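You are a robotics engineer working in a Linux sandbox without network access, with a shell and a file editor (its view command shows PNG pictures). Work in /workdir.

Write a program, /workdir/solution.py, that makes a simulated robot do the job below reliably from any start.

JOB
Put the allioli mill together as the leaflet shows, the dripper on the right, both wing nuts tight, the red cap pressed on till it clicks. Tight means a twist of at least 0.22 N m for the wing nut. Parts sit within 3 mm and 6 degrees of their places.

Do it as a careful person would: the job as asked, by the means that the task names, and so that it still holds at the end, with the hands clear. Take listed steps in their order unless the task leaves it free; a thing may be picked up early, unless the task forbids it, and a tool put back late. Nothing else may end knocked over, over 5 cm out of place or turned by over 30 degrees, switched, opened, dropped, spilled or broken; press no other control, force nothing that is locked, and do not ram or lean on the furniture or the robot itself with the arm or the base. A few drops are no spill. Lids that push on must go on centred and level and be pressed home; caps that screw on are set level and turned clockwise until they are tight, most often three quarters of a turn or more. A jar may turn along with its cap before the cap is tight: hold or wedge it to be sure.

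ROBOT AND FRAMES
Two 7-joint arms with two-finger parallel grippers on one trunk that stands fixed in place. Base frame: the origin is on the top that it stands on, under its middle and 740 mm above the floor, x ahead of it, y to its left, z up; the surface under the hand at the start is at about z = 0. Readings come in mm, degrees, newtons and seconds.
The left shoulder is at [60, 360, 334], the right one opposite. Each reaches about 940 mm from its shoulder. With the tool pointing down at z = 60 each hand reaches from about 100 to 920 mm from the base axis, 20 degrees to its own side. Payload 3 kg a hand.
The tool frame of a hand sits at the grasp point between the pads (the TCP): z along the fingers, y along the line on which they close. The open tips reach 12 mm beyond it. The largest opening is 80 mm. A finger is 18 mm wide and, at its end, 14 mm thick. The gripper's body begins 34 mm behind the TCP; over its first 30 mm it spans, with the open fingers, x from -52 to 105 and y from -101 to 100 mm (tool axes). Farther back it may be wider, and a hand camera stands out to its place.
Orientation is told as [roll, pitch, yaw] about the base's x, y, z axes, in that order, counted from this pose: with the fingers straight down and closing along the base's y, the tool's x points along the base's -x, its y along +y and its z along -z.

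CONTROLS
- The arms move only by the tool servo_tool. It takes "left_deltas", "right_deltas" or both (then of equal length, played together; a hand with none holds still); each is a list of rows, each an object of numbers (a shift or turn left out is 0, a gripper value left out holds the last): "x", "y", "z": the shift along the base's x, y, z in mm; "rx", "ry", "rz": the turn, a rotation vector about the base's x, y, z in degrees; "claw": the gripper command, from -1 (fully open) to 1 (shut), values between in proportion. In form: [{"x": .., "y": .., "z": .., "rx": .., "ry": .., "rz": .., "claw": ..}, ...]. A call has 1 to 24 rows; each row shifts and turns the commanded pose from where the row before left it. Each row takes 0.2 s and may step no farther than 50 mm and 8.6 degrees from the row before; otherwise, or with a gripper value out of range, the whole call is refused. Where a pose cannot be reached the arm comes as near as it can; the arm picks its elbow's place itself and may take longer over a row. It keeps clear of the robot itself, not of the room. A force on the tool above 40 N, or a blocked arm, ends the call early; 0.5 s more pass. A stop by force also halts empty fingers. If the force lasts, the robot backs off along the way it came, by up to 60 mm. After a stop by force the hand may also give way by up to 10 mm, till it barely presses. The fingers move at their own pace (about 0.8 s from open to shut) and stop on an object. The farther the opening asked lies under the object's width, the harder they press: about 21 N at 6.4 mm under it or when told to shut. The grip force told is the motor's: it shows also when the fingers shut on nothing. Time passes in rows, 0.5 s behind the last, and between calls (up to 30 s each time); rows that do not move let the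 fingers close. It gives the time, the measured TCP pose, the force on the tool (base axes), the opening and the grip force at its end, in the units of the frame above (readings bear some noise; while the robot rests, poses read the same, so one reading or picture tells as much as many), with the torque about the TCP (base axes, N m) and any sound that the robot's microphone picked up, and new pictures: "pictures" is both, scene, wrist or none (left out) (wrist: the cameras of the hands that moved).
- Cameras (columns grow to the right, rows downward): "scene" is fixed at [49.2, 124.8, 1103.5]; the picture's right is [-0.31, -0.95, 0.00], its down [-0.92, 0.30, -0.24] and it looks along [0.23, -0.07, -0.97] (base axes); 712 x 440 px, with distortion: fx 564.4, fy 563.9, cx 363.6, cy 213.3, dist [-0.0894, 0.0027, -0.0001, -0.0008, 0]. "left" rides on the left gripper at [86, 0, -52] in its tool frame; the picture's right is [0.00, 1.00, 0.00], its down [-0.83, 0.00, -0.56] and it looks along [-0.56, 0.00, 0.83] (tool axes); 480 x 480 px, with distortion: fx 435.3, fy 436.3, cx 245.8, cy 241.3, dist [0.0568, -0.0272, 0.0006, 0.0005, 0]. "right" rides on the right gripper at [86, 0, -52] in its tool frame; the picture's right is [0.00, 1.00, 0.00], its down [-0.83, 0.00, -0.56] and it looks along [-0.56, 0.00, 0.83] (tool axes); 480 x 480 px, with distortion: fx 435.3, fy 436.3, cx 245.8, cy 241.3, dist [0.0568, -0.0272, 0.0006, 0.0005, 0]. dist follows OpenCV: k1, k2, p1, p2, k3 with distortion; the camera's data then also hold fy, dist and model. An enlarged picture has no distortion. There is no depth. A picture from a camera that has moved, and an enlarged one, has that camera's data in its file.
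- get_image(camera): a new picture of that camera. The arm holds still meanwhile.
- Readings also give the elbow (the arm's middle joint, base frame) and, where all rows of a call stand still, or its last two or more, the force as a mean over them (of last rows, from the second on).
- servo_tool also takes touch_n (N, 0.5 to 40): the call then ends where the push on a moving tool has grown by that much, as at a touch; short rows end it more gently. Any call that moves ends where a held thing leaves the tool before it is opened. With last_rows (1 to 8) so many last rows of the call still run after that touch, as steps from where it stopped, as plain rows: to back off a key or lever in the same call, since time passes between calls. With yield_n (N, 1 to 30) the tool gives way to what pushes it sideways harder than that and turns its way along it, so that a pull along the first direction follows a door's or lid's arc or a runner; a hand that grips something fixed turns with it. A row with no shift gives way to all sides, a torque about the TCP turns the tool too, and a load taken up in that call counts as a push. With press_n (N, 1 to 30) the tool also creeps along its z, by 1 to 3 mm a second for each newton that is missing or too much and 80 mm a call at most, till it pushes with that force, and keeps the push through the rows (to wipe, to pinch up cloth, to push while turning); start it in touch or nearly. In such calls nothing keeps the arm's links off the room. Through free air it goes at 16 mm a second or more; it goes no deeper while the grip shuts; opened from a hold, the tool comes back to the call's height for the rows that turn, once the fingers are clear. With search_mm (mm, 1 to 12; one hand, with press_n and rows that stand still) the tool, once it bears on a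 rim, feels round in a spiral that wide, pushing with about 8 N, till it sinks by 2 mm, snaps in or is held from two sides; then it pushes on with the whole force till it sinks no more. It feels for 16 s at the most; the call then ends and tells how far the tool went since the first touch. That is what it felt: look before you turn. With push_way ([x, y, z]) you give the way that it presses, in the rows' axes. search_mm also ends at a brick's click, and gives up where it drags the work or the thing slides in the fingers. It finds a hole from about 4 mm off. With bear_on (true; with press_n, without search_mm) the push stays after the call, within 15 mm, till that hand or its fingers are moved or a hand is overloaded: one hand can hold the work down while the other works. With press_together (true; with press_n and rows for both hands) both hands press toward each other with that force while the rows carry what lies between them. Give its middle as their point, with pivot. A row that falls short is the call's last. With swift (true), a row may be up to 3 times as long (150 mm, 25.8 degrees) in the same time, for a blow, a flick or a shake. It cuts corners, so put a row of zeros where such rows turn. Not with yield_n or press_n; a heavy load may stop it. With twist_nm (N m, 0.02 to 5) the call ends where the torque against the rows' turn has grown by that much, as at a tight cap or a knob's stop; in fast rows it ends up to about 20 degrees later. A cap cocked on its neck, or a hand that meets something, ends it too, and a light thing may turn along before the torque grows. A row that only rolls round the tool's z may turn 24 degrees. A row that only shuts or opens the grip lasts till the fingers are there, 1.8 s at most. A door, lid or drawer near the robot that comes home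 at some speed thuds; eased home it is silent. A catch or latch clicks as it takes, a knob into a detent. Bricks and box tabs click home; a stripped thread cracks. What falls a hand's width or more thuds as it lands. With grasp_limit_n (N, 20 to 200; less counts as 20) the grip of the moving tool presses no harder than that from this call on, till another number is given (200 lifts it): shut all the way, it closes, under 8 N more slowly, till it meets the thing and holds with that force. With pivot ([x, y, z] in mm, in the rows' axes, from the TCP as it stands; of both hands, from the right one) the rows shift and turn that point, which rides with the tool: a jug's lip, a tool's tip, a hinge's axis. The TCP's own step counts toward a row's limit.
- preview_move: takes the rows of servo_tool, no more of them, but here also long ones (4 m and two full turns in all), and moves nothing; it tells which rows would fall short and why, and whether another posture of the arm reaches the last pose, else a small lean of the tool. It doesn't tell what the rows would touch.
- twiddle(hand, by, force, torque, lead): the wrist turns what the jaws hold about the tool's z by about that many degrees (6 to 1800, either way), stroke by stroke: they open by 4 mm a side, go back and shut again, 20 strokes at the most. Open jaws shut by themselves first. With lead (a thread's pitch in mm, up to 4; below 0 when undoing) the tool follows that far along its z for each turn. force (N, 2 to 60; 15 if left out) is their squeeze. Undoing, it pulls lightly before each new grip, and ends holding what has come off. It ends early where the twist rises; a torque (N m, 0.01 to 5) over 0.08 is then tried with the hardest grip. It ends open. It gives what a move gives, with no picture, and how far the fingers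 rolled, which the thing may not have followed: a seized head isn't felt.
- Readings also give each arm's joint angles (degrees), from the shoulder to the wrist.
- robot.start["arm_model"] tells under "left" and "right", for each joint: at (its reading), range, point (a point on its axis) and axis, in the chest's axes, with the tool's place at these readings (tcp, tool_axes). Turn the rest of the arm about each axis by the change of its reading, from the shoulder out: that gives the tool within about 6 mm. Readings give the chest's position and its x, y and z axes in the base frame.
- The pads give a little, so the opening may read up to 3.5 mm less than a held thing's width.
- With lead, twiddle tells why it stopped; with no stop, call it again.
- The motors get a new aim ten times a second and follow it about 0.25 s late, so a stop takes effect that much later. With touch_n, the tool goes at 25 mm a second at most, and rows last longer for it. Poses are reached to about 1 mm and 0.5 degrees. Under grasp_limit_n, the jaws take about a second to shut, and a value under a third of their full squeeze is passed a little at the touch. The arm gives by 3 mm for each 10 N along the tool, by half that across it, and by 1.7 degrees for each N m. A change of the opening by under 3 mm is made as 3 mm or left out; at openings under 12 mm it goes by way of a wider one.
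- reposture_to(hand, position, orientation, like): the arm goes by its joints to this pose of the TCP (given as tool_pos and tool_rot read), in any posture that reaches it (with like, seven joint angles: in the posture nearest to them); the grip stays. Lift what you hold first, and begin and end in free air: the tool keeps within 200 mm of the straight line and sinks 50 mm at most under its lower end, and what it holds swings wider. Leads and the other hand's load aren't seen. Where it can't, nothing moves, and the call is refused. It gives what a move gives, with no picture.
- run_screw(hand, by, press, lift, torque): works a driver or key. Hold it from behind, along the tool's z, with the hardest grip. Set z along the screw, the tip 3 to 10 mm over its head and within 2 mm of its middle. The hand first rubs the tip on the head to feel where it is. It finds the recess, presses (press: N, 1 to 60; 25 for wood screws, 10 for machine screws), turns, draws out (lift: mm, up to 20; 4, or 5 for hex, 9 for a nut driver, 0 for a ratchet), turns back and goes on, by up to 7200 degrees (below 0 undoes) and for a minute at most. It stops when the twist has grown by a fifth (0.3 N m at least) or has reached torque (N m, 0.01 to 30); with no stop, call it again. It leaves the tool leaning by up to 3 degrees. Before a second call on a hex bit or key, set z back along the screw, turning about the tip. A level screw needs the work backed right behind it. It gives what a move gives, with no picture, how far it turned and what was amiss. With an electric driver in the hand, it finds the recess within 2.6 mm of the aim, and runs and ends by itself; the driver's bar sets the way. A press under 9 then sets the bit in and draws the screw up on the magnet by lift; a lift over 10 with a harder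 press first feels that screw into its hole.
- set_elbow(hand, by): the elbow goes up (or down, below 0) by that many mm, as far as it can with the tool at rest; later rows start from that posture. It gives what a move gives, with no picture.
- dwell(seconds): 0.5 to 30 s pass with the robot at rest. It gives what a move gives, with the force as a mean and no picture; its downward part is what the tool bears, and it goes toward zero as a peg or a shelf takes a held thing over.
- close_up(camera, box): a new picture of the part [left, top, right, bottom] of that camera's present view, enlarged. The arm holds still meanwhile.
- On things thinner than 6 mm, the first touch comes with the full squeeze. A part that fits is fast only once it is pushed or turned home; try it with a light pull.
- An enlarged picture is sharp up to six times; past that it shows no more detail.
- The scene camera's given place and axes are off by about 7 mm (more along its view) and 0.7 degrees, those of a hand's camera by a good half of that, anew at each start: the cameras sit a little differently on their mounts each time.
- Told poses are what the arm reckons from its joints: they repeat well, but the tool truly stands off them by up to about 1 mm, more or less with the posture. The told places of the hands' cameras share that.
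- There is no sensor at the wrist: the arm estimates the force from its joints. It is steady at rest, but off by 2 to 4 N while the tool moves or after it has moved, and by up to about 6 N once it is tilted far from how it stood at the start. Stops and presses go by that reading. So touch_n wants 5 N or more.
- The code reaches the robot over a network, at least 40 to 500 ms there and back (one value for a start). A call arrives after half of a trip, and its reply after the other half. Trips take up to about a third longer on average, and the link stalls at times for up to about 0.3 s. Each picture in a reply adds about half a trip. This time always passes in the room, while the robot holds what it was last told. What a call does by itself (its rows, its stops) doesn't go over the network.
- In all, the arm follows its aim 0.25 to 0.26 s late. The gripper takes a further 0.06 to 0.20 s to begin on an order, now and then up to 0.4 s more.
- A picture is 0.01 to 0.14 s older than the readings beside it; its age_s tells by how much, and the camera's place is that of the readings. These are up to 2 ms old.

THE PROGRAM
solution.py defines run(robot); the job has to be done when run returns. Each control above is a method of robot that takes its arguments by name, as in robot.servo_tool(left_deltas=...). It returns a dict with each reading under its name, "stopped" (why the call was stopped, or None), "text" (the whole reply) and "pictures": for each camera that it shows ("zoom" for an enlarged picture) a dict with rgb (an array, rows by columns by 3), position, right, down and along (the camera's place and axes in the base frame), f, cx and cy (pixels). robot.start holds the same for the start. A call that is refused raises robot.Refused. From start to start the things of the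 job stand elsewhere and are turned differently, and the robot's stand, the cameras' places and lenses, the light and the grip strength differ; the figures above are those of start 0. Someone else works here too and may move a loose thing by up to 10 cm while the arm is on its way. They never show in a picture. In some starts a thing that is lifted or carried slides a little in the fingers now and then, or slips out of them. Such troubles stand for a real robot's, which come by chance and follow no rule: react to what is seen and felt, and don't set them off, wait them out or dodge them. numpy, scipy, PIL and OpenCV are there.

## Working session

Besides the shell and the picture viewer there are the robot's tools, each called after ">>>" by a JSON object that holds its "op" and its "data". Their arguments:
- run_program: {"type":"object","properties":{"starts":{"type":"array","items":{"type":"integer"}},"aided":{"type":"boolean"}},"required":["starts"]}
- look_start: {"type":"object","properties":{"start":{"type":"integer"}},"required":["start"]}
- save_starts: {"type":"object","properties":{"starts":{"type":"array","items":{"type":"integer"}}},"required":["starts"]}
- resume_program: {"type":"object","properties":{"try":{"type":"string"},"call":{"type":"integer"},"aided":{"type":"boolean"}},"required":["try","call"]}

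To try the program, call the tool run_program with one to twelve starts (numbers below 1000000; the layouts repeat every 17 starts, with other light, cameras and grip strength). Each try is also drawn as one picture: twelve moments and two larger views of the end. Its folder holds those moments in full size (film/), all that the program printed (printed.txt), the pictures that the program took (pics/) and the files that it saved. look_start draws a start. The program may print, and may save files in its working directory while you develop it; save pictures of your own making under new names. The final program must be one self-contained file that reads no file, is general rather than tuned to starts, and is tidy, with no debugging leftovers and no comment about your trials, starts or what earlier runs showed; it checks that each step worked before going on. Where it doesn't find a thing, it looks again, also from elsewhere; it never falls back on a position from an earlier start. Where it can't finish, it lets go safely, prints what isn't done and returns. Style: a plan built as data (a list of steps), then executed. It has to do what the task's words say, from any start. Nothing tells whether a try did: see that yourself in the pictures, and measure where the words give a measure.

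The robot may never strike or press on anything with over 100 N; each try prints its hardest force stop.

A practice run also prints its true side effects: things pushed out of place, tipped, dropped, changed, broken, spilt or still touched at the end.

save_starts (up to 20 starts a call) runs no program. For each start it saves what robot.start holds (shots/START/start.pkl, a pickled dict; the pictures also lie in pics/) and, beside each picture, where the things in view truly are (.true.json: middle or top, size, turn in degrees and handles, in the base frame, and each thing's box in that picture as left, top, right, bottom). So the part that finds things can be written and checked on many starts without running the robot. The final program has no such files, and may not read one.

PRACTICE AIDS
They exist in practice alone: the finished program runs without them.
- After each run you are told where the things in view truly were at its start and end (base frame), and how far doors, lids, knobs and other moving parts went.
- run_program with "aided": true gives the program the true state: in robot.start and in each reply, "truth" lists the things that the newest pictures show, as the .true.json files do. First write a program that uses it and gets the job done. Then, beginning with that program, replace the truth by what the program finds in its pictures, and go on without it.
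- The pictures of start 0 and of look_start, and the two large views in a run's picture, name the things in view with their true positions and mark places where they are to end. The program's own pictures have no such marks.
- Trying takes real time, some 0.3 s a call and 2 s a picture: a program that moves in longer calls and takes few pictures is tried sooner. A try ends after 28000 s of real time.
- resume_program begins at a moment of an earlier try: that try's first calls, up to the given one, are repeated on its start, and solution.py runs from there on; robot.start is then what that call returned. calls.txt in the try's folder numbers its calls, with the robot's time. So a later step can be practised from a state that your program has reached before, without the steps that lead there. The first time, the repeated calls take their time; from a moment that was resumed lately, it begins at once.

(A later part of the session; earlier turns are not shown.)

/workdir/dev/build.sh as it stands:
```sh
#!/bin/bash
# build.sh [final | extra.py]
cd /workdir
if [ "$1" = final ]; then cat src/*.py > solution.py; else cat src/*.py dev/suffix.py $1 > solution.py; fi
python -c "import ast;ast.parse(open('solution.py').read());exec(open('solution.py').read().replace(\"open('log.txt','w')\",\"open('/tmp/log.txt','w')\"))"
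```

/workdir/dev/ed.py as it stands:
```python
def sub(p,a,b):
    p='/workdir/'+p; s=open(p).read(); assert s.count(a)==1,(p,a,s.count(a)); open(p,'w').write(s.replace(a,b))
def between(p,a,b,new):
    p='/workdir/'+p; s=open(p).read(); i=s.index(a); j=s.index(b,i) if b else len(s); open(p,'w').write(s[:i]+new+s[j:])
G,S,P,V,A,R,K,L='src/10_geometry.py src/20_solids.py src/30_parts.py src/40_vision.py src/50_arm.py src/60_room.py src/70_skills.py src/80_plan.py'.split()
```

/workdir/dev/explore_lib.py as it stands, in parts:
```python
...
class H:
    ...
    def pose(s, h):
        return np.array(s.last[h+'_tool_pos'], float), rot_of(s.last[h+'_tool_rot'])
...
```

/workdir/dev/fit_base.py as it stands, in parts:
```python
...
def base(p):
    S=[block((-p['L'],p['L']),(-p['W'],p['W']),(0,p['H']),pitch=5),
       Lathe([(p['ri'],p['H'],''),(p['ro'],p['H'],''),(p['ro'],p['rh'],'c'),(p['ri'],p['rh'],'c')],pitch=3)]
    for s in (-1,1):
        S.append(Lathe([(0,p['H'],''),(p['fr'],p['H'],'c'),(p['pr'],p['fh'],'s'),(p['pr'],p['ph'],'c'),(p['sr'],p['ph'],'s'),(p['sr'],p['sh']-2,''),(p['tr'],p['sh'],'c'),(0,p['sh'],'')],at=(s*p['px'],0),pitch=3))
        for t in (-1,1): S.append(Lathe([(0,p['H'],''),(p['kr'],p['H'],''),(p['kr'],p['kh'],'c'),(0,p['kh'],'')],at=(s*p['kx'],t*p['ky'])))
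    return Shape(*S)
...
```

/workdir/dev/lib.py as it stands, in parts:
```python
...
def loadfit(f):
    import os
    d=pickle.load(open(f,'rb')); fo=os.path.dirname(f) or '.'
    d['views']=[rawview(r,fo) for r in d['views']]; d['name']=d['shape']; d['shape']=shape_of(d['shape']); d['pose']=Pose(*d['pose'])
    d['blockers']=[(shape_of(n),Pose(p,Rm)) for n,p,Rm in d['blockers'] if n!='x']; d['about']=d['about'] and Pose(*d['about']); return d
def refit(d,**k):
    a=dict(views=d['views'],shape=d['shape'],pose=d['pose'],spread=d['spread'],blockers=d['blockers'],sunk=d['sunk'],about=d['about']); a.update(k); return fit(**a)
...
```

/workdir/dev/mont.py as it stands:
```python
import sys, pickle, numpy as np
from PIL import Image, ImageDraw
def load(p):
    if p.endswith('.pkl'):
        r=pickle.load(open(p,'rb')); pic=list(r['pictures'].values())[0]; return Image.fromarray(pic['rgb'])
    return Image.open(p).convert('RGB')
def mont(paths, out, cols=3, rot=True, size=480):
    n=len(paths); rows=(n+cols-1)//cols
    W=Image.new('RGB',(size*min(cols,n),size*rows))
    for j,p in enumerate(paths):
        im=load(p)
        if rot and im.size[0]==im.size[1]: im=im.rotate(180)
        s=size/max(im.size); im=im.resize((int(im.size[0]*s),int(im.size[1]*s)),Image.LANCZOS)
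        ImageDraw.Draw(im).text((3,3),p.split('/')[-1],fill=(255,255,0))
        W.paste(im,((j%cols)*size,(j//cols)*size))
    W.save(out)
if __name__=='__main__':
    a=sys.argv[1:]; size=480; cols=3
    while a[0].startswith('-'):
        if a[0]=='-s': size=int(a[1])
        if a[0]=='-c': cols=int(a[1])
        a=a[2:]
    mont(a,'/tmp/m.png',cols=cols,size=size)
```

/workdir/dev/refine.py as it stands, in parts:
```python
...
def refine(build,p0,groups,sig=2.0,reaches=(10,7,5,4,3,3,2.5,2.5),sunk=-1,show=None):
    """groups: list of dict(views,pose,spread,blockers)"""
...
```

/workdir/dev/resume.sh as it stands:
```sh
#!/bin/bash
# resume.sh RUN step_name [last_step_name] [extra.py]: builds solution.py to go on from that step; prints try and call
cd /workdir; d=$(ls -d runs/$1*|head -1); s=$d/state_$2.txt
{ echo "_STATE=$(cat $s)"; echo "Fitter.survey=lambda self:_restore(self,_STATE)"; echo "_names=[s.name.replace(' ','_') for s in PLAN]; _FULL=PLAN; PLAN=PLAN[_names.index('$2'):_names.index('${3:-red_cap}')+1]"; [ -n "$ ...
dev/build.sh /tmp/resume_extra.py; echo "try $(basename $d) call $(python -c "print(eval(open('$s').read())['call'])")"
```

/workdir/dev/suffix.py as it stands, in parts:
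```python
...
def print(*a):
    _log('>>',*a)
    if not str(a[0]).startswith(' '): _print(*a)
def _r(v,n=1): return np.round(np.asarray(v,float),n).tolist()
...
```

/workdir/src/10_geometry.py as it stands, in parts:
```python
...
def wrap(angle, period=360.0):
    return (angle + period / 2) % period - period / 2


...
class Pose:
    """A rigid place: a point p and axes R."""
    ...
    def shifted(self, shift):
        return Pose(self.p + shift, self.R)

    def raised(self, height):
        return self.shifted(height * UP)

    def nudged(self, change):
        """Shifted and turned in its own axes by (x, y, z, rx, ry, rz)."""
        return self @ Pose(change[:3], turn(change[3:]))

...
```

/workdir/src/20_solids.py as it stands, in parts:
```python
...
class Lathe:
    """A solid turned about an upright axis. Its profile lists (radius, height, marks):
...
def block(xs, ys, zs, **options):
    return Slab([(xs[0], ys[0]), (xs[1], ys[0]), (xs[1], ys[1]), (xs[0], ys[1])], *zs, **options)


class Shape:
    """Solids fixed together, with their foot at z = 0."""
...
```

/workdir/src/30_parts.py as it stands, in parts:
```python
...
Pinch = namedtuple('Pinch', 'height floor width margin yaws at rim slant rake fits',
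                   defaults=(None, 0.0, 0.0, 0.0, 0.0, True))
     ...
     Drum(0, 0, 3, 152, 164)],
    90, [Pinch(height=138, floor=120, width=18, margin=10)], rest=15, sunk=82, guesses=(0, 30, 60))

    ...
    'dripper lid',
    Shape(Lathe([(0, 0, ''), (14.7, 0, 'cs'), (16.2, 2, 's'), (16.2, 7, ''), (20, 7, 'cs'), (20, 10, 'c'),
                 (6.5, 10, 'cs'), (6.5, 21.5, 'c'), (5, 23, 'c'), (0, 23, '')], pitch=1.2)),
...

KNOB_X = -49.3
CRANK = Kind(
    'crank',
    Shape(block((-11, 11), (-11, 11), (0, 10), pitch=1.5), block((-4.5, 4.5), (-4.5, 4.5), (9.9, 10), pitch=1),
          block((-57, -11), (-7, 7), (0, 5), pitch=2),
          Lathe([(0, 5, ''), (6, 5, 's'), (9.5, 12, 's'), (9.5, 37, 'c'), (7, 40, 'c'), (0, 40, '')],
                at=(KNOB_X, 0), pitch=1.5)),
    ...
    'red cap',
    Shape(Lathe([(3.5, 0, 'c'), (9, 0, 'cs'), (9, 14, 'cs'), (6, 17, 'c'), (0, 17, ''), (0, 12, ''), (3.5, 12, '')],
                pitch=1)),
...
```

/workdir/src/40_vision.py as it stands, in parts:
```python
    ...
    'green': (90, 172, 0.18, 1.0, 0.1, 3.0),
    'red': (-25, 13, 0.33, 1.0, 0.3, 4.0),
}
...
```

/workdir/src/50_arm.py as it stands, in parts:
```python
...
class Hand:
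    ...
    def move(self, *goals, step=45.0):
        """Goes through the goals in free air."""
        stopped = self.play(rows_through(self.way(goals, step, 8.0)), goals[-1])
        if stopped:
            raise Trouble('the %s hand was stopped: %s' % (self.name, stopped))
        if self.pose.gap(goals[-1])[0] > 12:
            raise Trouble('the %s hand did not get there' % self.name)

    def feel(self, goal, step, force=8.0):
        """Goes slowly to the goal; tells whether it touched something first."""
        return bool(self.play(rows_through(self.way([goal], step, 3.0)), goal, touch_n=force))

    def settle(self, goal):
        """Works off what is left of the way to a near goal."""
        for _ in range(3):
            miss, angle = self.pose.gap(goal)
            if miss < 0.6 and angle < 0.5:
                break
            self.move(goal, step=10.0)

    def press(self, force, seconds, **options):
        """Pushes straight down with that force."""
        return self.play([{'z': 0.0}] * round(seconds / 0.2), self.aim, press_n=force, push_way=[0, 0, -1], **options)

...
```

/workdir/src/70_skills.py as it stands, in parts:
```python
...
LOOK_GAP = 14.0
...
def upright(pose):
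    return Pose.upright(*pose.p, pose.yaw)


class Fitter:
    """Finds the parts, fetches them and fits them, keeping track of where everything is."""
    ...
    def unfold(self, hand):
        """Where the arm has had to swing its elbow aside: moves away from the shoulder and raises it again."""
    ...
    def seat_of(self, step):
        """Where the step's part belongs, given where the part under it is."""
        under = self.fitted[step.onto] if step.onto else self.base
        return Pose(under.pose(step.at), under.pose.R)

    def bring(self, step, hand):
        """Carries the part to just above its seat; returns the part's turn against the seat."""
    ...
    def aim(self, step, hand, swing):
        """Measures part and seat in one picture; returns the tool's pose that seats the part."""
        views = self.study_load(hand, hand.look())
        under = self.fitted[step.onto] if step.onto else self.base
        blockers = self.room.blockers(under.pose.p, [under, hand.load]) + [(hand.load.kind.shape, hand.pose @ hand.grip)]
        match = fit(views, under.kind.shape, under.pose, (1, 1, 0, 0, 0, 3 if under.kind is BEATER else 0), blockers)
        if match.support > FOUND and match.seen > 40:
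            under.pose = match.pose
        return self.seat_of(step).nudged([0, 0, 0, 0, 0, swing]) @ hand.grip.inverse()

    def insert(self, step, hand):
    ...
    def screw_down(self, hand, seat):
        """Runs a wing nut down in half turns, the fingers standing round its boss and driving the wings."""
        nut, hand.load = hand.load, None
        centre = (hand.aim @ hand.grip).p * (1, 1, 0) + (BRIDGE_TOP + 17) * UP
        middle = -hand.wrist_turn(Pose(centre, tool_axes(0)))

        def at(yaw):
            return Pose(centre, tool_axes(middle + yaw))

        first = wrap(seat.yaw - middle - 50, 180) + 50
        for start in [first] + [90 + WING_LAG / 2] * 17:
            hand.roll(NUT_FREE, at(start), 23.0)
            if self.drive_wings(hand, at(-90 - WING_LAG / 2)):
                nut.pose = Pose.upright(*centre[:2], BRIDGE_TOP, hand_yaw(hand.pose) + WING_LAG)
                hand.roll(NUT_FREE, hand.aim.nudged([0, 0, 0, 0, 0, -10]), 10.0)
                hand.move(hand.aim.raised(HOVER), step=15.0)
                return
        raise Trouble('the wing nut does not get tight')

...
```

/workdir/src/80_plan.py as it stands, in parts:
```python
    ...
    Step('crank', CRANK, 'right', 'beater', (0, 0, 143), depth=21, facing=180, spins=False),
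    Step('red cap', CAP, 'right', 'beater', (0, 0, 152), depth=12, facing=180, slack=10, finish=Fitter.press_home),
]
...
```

View /tmp/m.png

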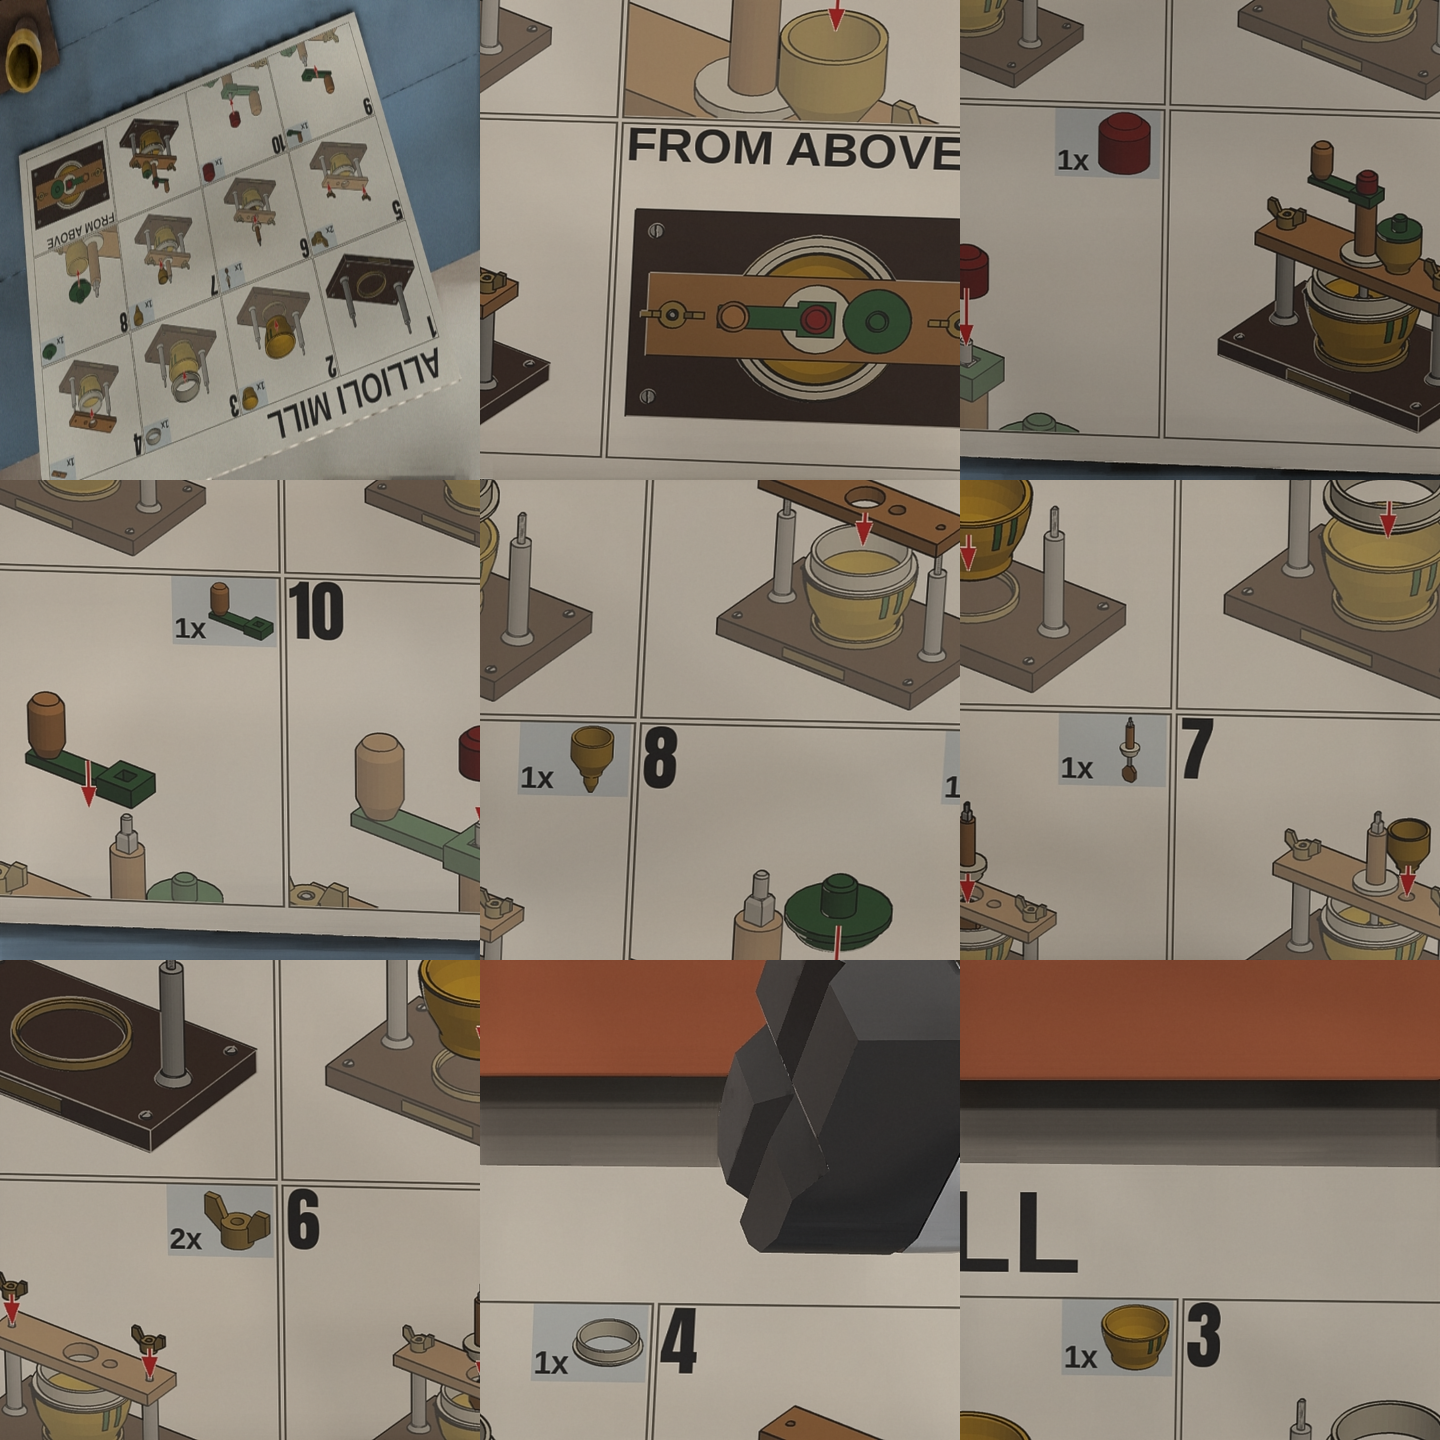

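```bash
cd /workdir && python - <<'E'
import json,glob
for s in range(17):
    t=json.load(open(glob.glob(f'shots/{s}/pics/*scene.true.json')[0]))
    t=t if isinstance(t,list) else t.get('things',t)
    d={x['name']:x for x in t}
    print(s,[(k[:8],d[k]['yaw']) for k in ('beater','beater holder','amber oil dripper','small yellow mortar','mill bridge','bridge rest') if k in d])
print(d['beater'])
E
python dev/mont.py -s 500 -c 3 runs/027_start3/f004_BEATER.jpg runs/027_start3/f021_CRANK.jpg runs/027_start3/f022_CRANK.jpg runs/027_start3/f023_CRANK.jpg runs/027_start3/f033_CAP.jpg runs/027_start3/f034_CAP.jpg
```

```text
0 [('beater', -89.0), ('beater h', -89.0), ('amber oi', -89.0), ('small ye', -114.0), ('mill bri', -94.0), ('bridge r', -94.0)]
1 [('beater', -118.0), ('beater h', -118.0), ('amber oi', -118.0), ('small ye', -85.0), ('mill bri', -56.0), ('bridge r', -56.0)]
2 [('beater', -87.0), ('beater h', -87.0), ('amber oi', -87.0), ('small ye', -86.0), ('mill bri', -93.0), ('bridge r', -93.0)]
3 [('beater', -100.0), ('beater h', -100.0), ('amber oi', -100.0), ('small ye', -80.0), ('mill bri', -87.0), ('bridge r', -87.0)]
4 [('beater', -88.0), ('beater h', -88.0), ('amber oi', -88.0), ('small ye', -86.0), ('mill bri', -87.0), ('bridge r', -87.0)]
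5 [('beater', -85.0), ('beater h', -85.0), ('amber oi', -85.0), ('small ye', -60.0), ('mill bri', -98.0), ('bridge r', -98.0)]
6 [('beater', -98.0), ('beater h', -98.0), ('amber oi', -98.0), ('small ye', -81.0), ('mill bri', -81.0), ('bridge r', -81.0)]
7 [('beater', -101.0), ('beater h', -101.0), ('amber oi', -101.0), ('small ye', -106.0), ('mill bri', -89.0), ('bridge r', -89.0)]
8 [('beater', -95.0), ('beater h', -95.0), ('amber oi', -95.0), ('small ye', -103.0), ('mill bri', -91.0)]
9 [('beater', -88.0), ('beater h', -88.0), ('amber oi', -88.0), ('small ye', -85.0), ('mill bri', -57.0), ('bridge r', -57.0)]
10 [('beater', -95.0), ('beater h', -95.0), ('amber oi', -95.0), ('small ye', -93.0), ('mill bri', -81.0), ('bridge r', -81.0)]
11 [('beater', -61.0), ('beater h', -61.0), ('amber oi', -61.0), ('small ye', -102.0), ('mill bri', -84.0), ('bridge r', -84.0)]
12 [('beater', -108.0), ('beater h', -108.0), ('amber oi', -108.0), ('small ye', -81.0), ('mill bri', -97.0), ('bridge r', -97.0)]
13 [('beater', -93.0), ('beater h', -93.0), ('amber oi', -93.0), ('small ye', -84.0), ('mill bri', -86.0), ('bridge r', -86.0)]
14 [('beater', -91.0), ('beater h', -91.0), ('amber oi', -91.0), ('mill bri', -98.0), ('bridge r', -98.0)]
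15 [('beater', -98.0), ('beater h', -98.0), ('amber oi', -98.0), ('small ye', -79.0), ('mill bri', -101.0), ('bridge r', -101.0)]
16 [('beater', -113.0), ('beater h', -113.0), ('amber oi', -113.0), ('small ye', -79.0), ('mill bri', -96.0), ('bridge r', -96.0)]
{'name': 'beater', 'centre': [429.0, -243.0, 97.0], 'size': [43.0, 43.0, 164.0], 'yaw': -113.0, 'tilt': 0, 'foot_top_z': [15.0, 179.0], 'box': [413, 82, 433, 110]}
```

View /tmp/m.png

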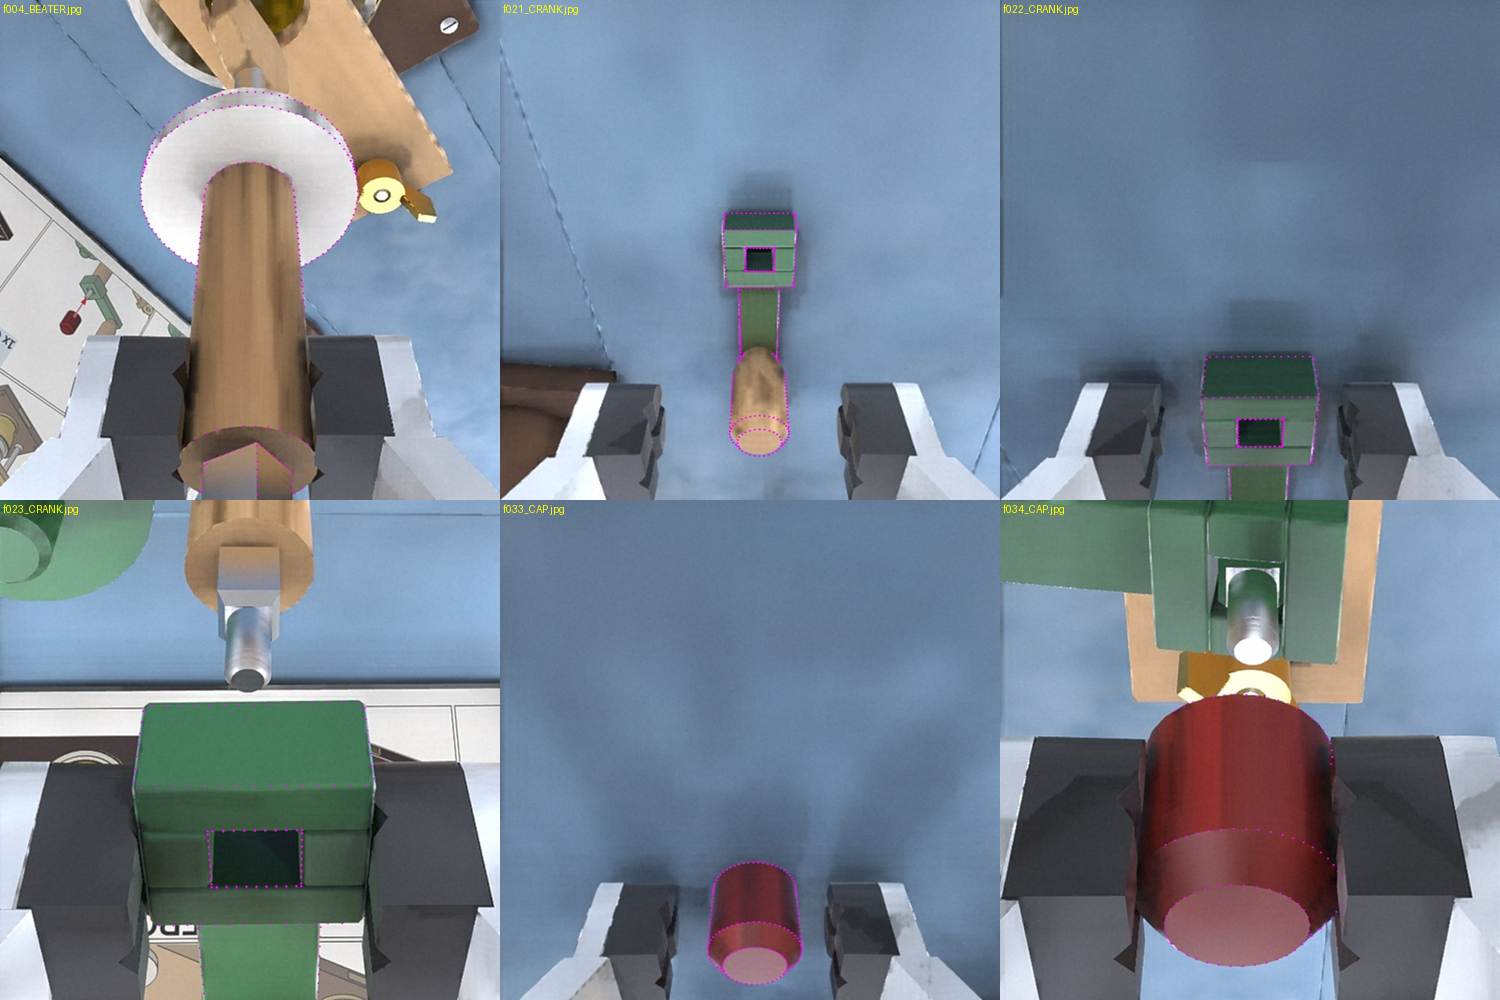

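```bash
cd /workdir && cat > /tmp/r.py <<'E'
exec(open('/workdir/dev/refine.py').read())
R='/workdir/runs/027_start3/'
def build(h,hz,q,aw,az,kx,kr,kz1,kz2,kr2,kz3,ae):
    return Shape(block((-h, h), (-h, h), (0, hz), pitch=1.5), block((-q, q), (-q, q), (hz-.1, hz), pitch=1),
          block((ae, -h), (-aw, aw), (0, az), pitch=2),
          Lathe([(0, az, ''), (6, az, 's'), (kr, kz1, 's'), (kr, kz2, 'c'), (kr2, kz3, 'c'), (0, kz3, '')],
                at=(kx, 0), pitch=1.5))
gs=[]
for n,sp in ((21,(1,1,.3,.2,.2,2)),(22,(1,1,.3,.2,.2,2)),(23,(1,1,.5,.5,.5,2)),(25,(1,1,.5,.5,1,2)),(20,(2,2,.3,.2,.2,2))):
    d=loadfit(R+'f%03d.pkl'%n); m=refit(d); gs.append(dict(views=d['views'],pose=m.pose,spread=sp))
p,ch=refine(build,dict(h=(11,.5),hz=(10,.5),q=(4.5,.5),aw=(7,.5),az=(5,1),kx=(-49.3,1),kr=(9.5,.5),kz1=(12,.5),kz2=(37,1),kr2=(7,.5),kz3=(40,.3),ae=(-57,.5)),gs,show=[0,2,3])
print(np.round(ch,2))
import shutil; shutil.copy('/tmp/m.png','/tmp/m1.png')
def build(r,z1,r2,z2):
    return Shape(Lathe([(3.5, 0, 'c'), (r, 0, 'cs'), (r, z1, 'cs'), (r2, z2, 'c'), (0, z2, ''), (0, 10, ''), (3.5, 10, '')],pitch=1))
gs=[]
for n in range(27,35):
    d=loadfit(R+'f%03d.pkl'%n); m=refit(d); gs.append(dict(views=d['views'],pose=m.pose,spread=(1,1,.4,.3,.3,0)))
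p,ch=refine(build,dict(r=(9,.5),z1=(14,1),r2=(6,.5),z2=(17,.5)),gs)
def build(r0,r1,z1,z2,R,z3,k,z4,k2,z5):
    return Shape(Lathe([(0, 0, ''), (r0, 0, 'cs'), (r1, z1, 's'), (r1, z2, ''), (R, z2, 'cs'), (R, z3, 'c'),
                 (k, z3, 'cs'), (k, z4, 'c'), (k2, z5, 'c'), (0, z5, '')], pitch=1.2))
gs=[]
for n in range(11,19):
    d=loadfit(R+'f%03d.pkl'%n); m=refit(d); gs.append(dict(views=d['views'],pose=m.pose,spread=(1,1,.4,.3,.3,0)))
p,ch=refine(build,dict(r0=(14.7,.5),r1=(16.2,.5),z1=(2,.5),z2=(7,.5),R=(20,.5),z3=(10,.5),k=(6.5,.5),z4=(21.5,.5),k2=(5,.5),z5=(23,.5)),gs,show=[2,3,7])
cv2.imwrite('/tmp/m.png',np.vstack([cv2.imread('/tmp/m1.png'),cv2.imread('/tmp/m.png')]))
E
python /tmp/r.py; python - <<'E'
import json,glob
t=json.load(open(glob.glob(f'/workdir/shots/3/pics/*scene.true.json')[0]))
t=t if isinstance(t,list) else t.get('things',t)
for x in t: print(x['name'],x['size'],x['foot_top_z'])
E
```

```text
h=10.94(0.04), hz=10.33(0.05), q=4.39(0.02), aw=6.88(0.04), az=5.00(1.00), kx=-48.93(0.38), kr=9.49(0.11), kz1=12.05(0.49), kz2=36.23(0.46), kr2=7.00(0.17), kz3=39.90(0.23), ae=-56.99(0.44) inliers 0.86
[[ 0.17  0.03 -0.1  -0.02 -0.02 -0.01]
 [ 0.61  0.01  0.08  0.01  0.08  0.08]
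 [ 0.4   0.05 -0.04 -0.15  0.2  -0.05]
 [-0.21  0.04 -0.43 -0.33  0.35  0.36]
 [-0.11  0.04  0.01 -0.01 -0.01 -0.02]]
r=8.96(0.02), z1=13.98(0.07), r2=5.99(0.02), z2=17.04(0.08) inliers 0.87
r0=14.92(0.19), r1=16.30(0.33), z1=1.93(0.42), z2=6.92(0.20), R=19.93(0.05), z3=9.99(0.19), k=6.50(0.02), z4=21.52(0.17), k2=4.99(0.03), z5=23.05(0.17) inliers 0.91
small yellow mortar [104.0, 104.0, 62.0] [0.0, 62.0]
splash ring [102.0, 102.0, 26.0] [0.0, 26.0]
mill bridge [200.0, 52.0, 14.0] [14.0, 28.0]
amber oil dripper [40.0, 40.0, 62.0] [16.0, 78.0]
dripper lid [40.0, 40.0, 23.0] [0.0, 23.0]
beater [43.0, 43.0, 164.0] [15.0, 179.0]
green crank [70.0, 22.0, 40.0] [0.0, 40.0]
wing nut [38.0, 17.0, 22.0] [0.0, 22.0]
wing nut [38.0, 17.0, 22.0] [0.0, 22.0]
red hub cap [18.0, 18.0, 17.0] [0.0, 17.0]
allioli mill leaflet [420.0, 193.0, 265.0] [0.0, 265.0]
beater holder [150.0, 70.0, 98.0] [0.0, 98.0]
bridge rest [132.0, 60.0, 14.0] [0.0, 14.0]
```

View /tmp/m.png

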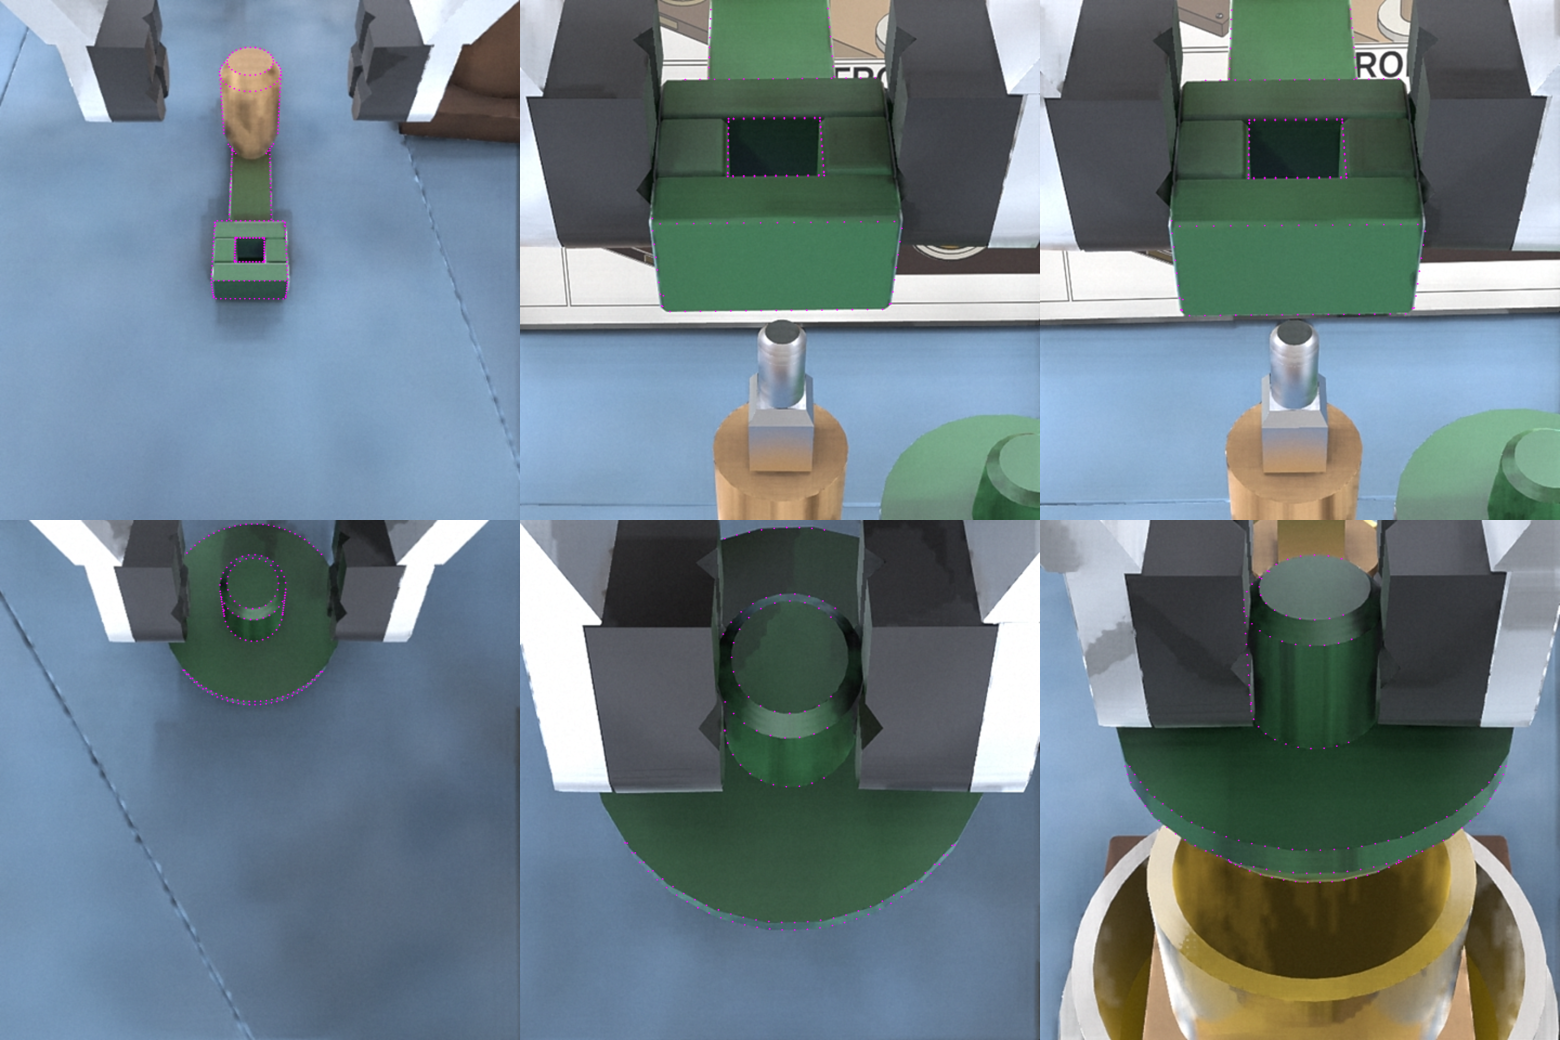

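```bash
cd /workdir && python - <<'E'
exec(open('dev/ed.py').read())
sub(P,"block((-11, 11), (-11, 11), (0, 10), pitch=1.5), block((-4.5, 4.5), (-4.5, 4.5), (9.9, 10), pitch=1)","block((-10.9, 10.9), (-10.9, 10.9), (0, 10.2), pitch=1.5),\n          block((-4.4, 4.4), (-4.4, 4.4), (10.1, 10.2), pitch=0.7)")
sub(P,"(9.5, 37, 'c'), (7, 40","(9.5, 36.5, 'c'), (7, 40")
sub(P,"KNOB_X = -49.3","KNOB_X = -49.0")
sub(P,"(0, 12, ''), (3.5, 12, '')],","(0, 10, ''), (3.5, 10, '')],")
sub(P,"(14.7, 0, 'cs'), (16.2, 2, 's'), (16.2, 7, '')","(14.9, 0, 'cs'), (16.3, 2, 's'), (16.3, 7, '')")
sub(P,"    90, [Pinch(height=138","    180, [Pinch(height=138")
sub(V,"'red': (-25, 13, 0.33,","'red': (-25, 13, 0.2,")
sub(L,"(0, 0, 152), depth=12","(0, 0, 154), depth=10")
sub(K,"""                return self.seat_of(step).nudged([0, 0, 0, 0, 0, swing])
""","""                return self.seat_of(step)
""")
sub(K,"first = wrap(seat.yaw - middle - 50, 180) + 50","first = wrap((hand.pose @ hand.grip).yaw - middle - 50, 180) + 50")
sub('dev/resume.sh',"print(eval(","import numpy as np;print(eval(")
E
cat > /tmp/x.py <<'E'
_ins=Fitter.insert
def _test(self,step,hand):
    b=self.fitted['beater']; b.pose=Pose.upright(*b.pose.p,self.base.pose.yaw)
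    self.unfold(hand); swing=self.bring(step,hand)
    for off in ((1.2,0),(-1.2,0),(0,1.3),(0,-1.3),(1,1),(0,0),(0,0)):
        goal=self.aim(step,hand,swing).shifted((*off,0))
        hand.move(goal.raised(step.depth+3),step=6.0); hand.settle(goal.raised(step.depth+3))
        hand.feel(goal.raised(-2.5),2.0,force=6.0)
        short=hand.pose.p[2]-goal.p[2]; print(' off',off,'short %.1f'%short,_r(hand.pose.p-goal.p))
        if short>3:
            hand.press(10,0.4,search_mm=3); print(' after search',_r(hand.pose.p-goal.p))
        hand.move(hand.aim.raised(24),step=6.0)
        hand.move(goal.raised(step.depth+LOOK_GAP),step=8.0)
    return _ins(self,step,hand)
Fitter.insert=_test
E
dev/resume.sh 027 crank red_cap /tmp/x.py
```

```text
try 027_start3 call 317
```

>>> {"op": "resume_program", "data": {"try": "027_start3", "call": 317, "aided": true}}

```text
start 3: the program ran to its end; ended at 837 s after 172 calls; force stops 0; side effects: none; picture: runs/028_start3/film.png
truly, at the start (base frame, mm): small yellow mortar middle [226.0, 226.0, 31.0], turned -80.0 degrees; splash ring middle [223.0, 378.0, 13.0], turned -79.0 degrees; mill bridge middle [438.0, 266.0, 21.0], turned -87.0 degrees; amber oil dripper middle [474.0, -254.0, 47.0], turned -100.0 degrees; dripper lid middle [308.0, -289.0, 12.0], turned -97.0 degrees; beater middle [459.0, -337.0, 97.0], turned -100.0 degrees; green crank middle [359.0, -401.0, 20.0], turned -93.0 degrees; wing nut middle [210.0, -148.0, 11.0], turned -139.0 degrees; wing nut middle [451.0, -100.0, 11.0], turned -48.0 degrees; red hub cap middle [292.0, -187.0, 9.0], turned -71.0 degrees; allioli mill leaflet middle [602.0, 84.0, 133.0], turned -89.0 degrees; beater holder middle [466.0, -298.0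, 49.0], turned -100.0 degrees; bridge rest middle [438.0, 266.0, 7.0], turned -87.0 degrees
truly, at the end (base frame, mm): small yellow mortar middle [300.0, 0.0, 49.0], turned -94.0 degrees; splash ring middle [300.0, -1.0, 86.0], turned -151.0 degrees; mill bridge middle [300.0, 0.0, 113.0], turned -90.0 degrees; amber oil dripper middle [301.0, -35.0, 129.0], turned -71.0 degrees; dripper lid middle [301.0, -35.0, 164.0], turned -66.0 degrees; beater middle [301.0, 0.0, 119.0], turned -88.0 degrees; green crank middle [300.0, 24.0, 200.0], turned -88.0 degrees; wing nut middle [300.0, 85.0, 131.0], turned -44.0 degrees; wing nut middle [300.0, -85.0, 131.0], turned -116.0 degrees; red hub cap middle [301.0, 0.0, 200.0], turned -56.0 degrees; beater holder middle [466.0, -298.0, 49.0], turned -100.0 degrees; bridge rest middle [438.0, 266.0, 7.0], turned -87.0 degrees; allioli mill leaflet middle [602.0, 84.0, 133.0], turned -89.0 degrees
crank
red cap
```

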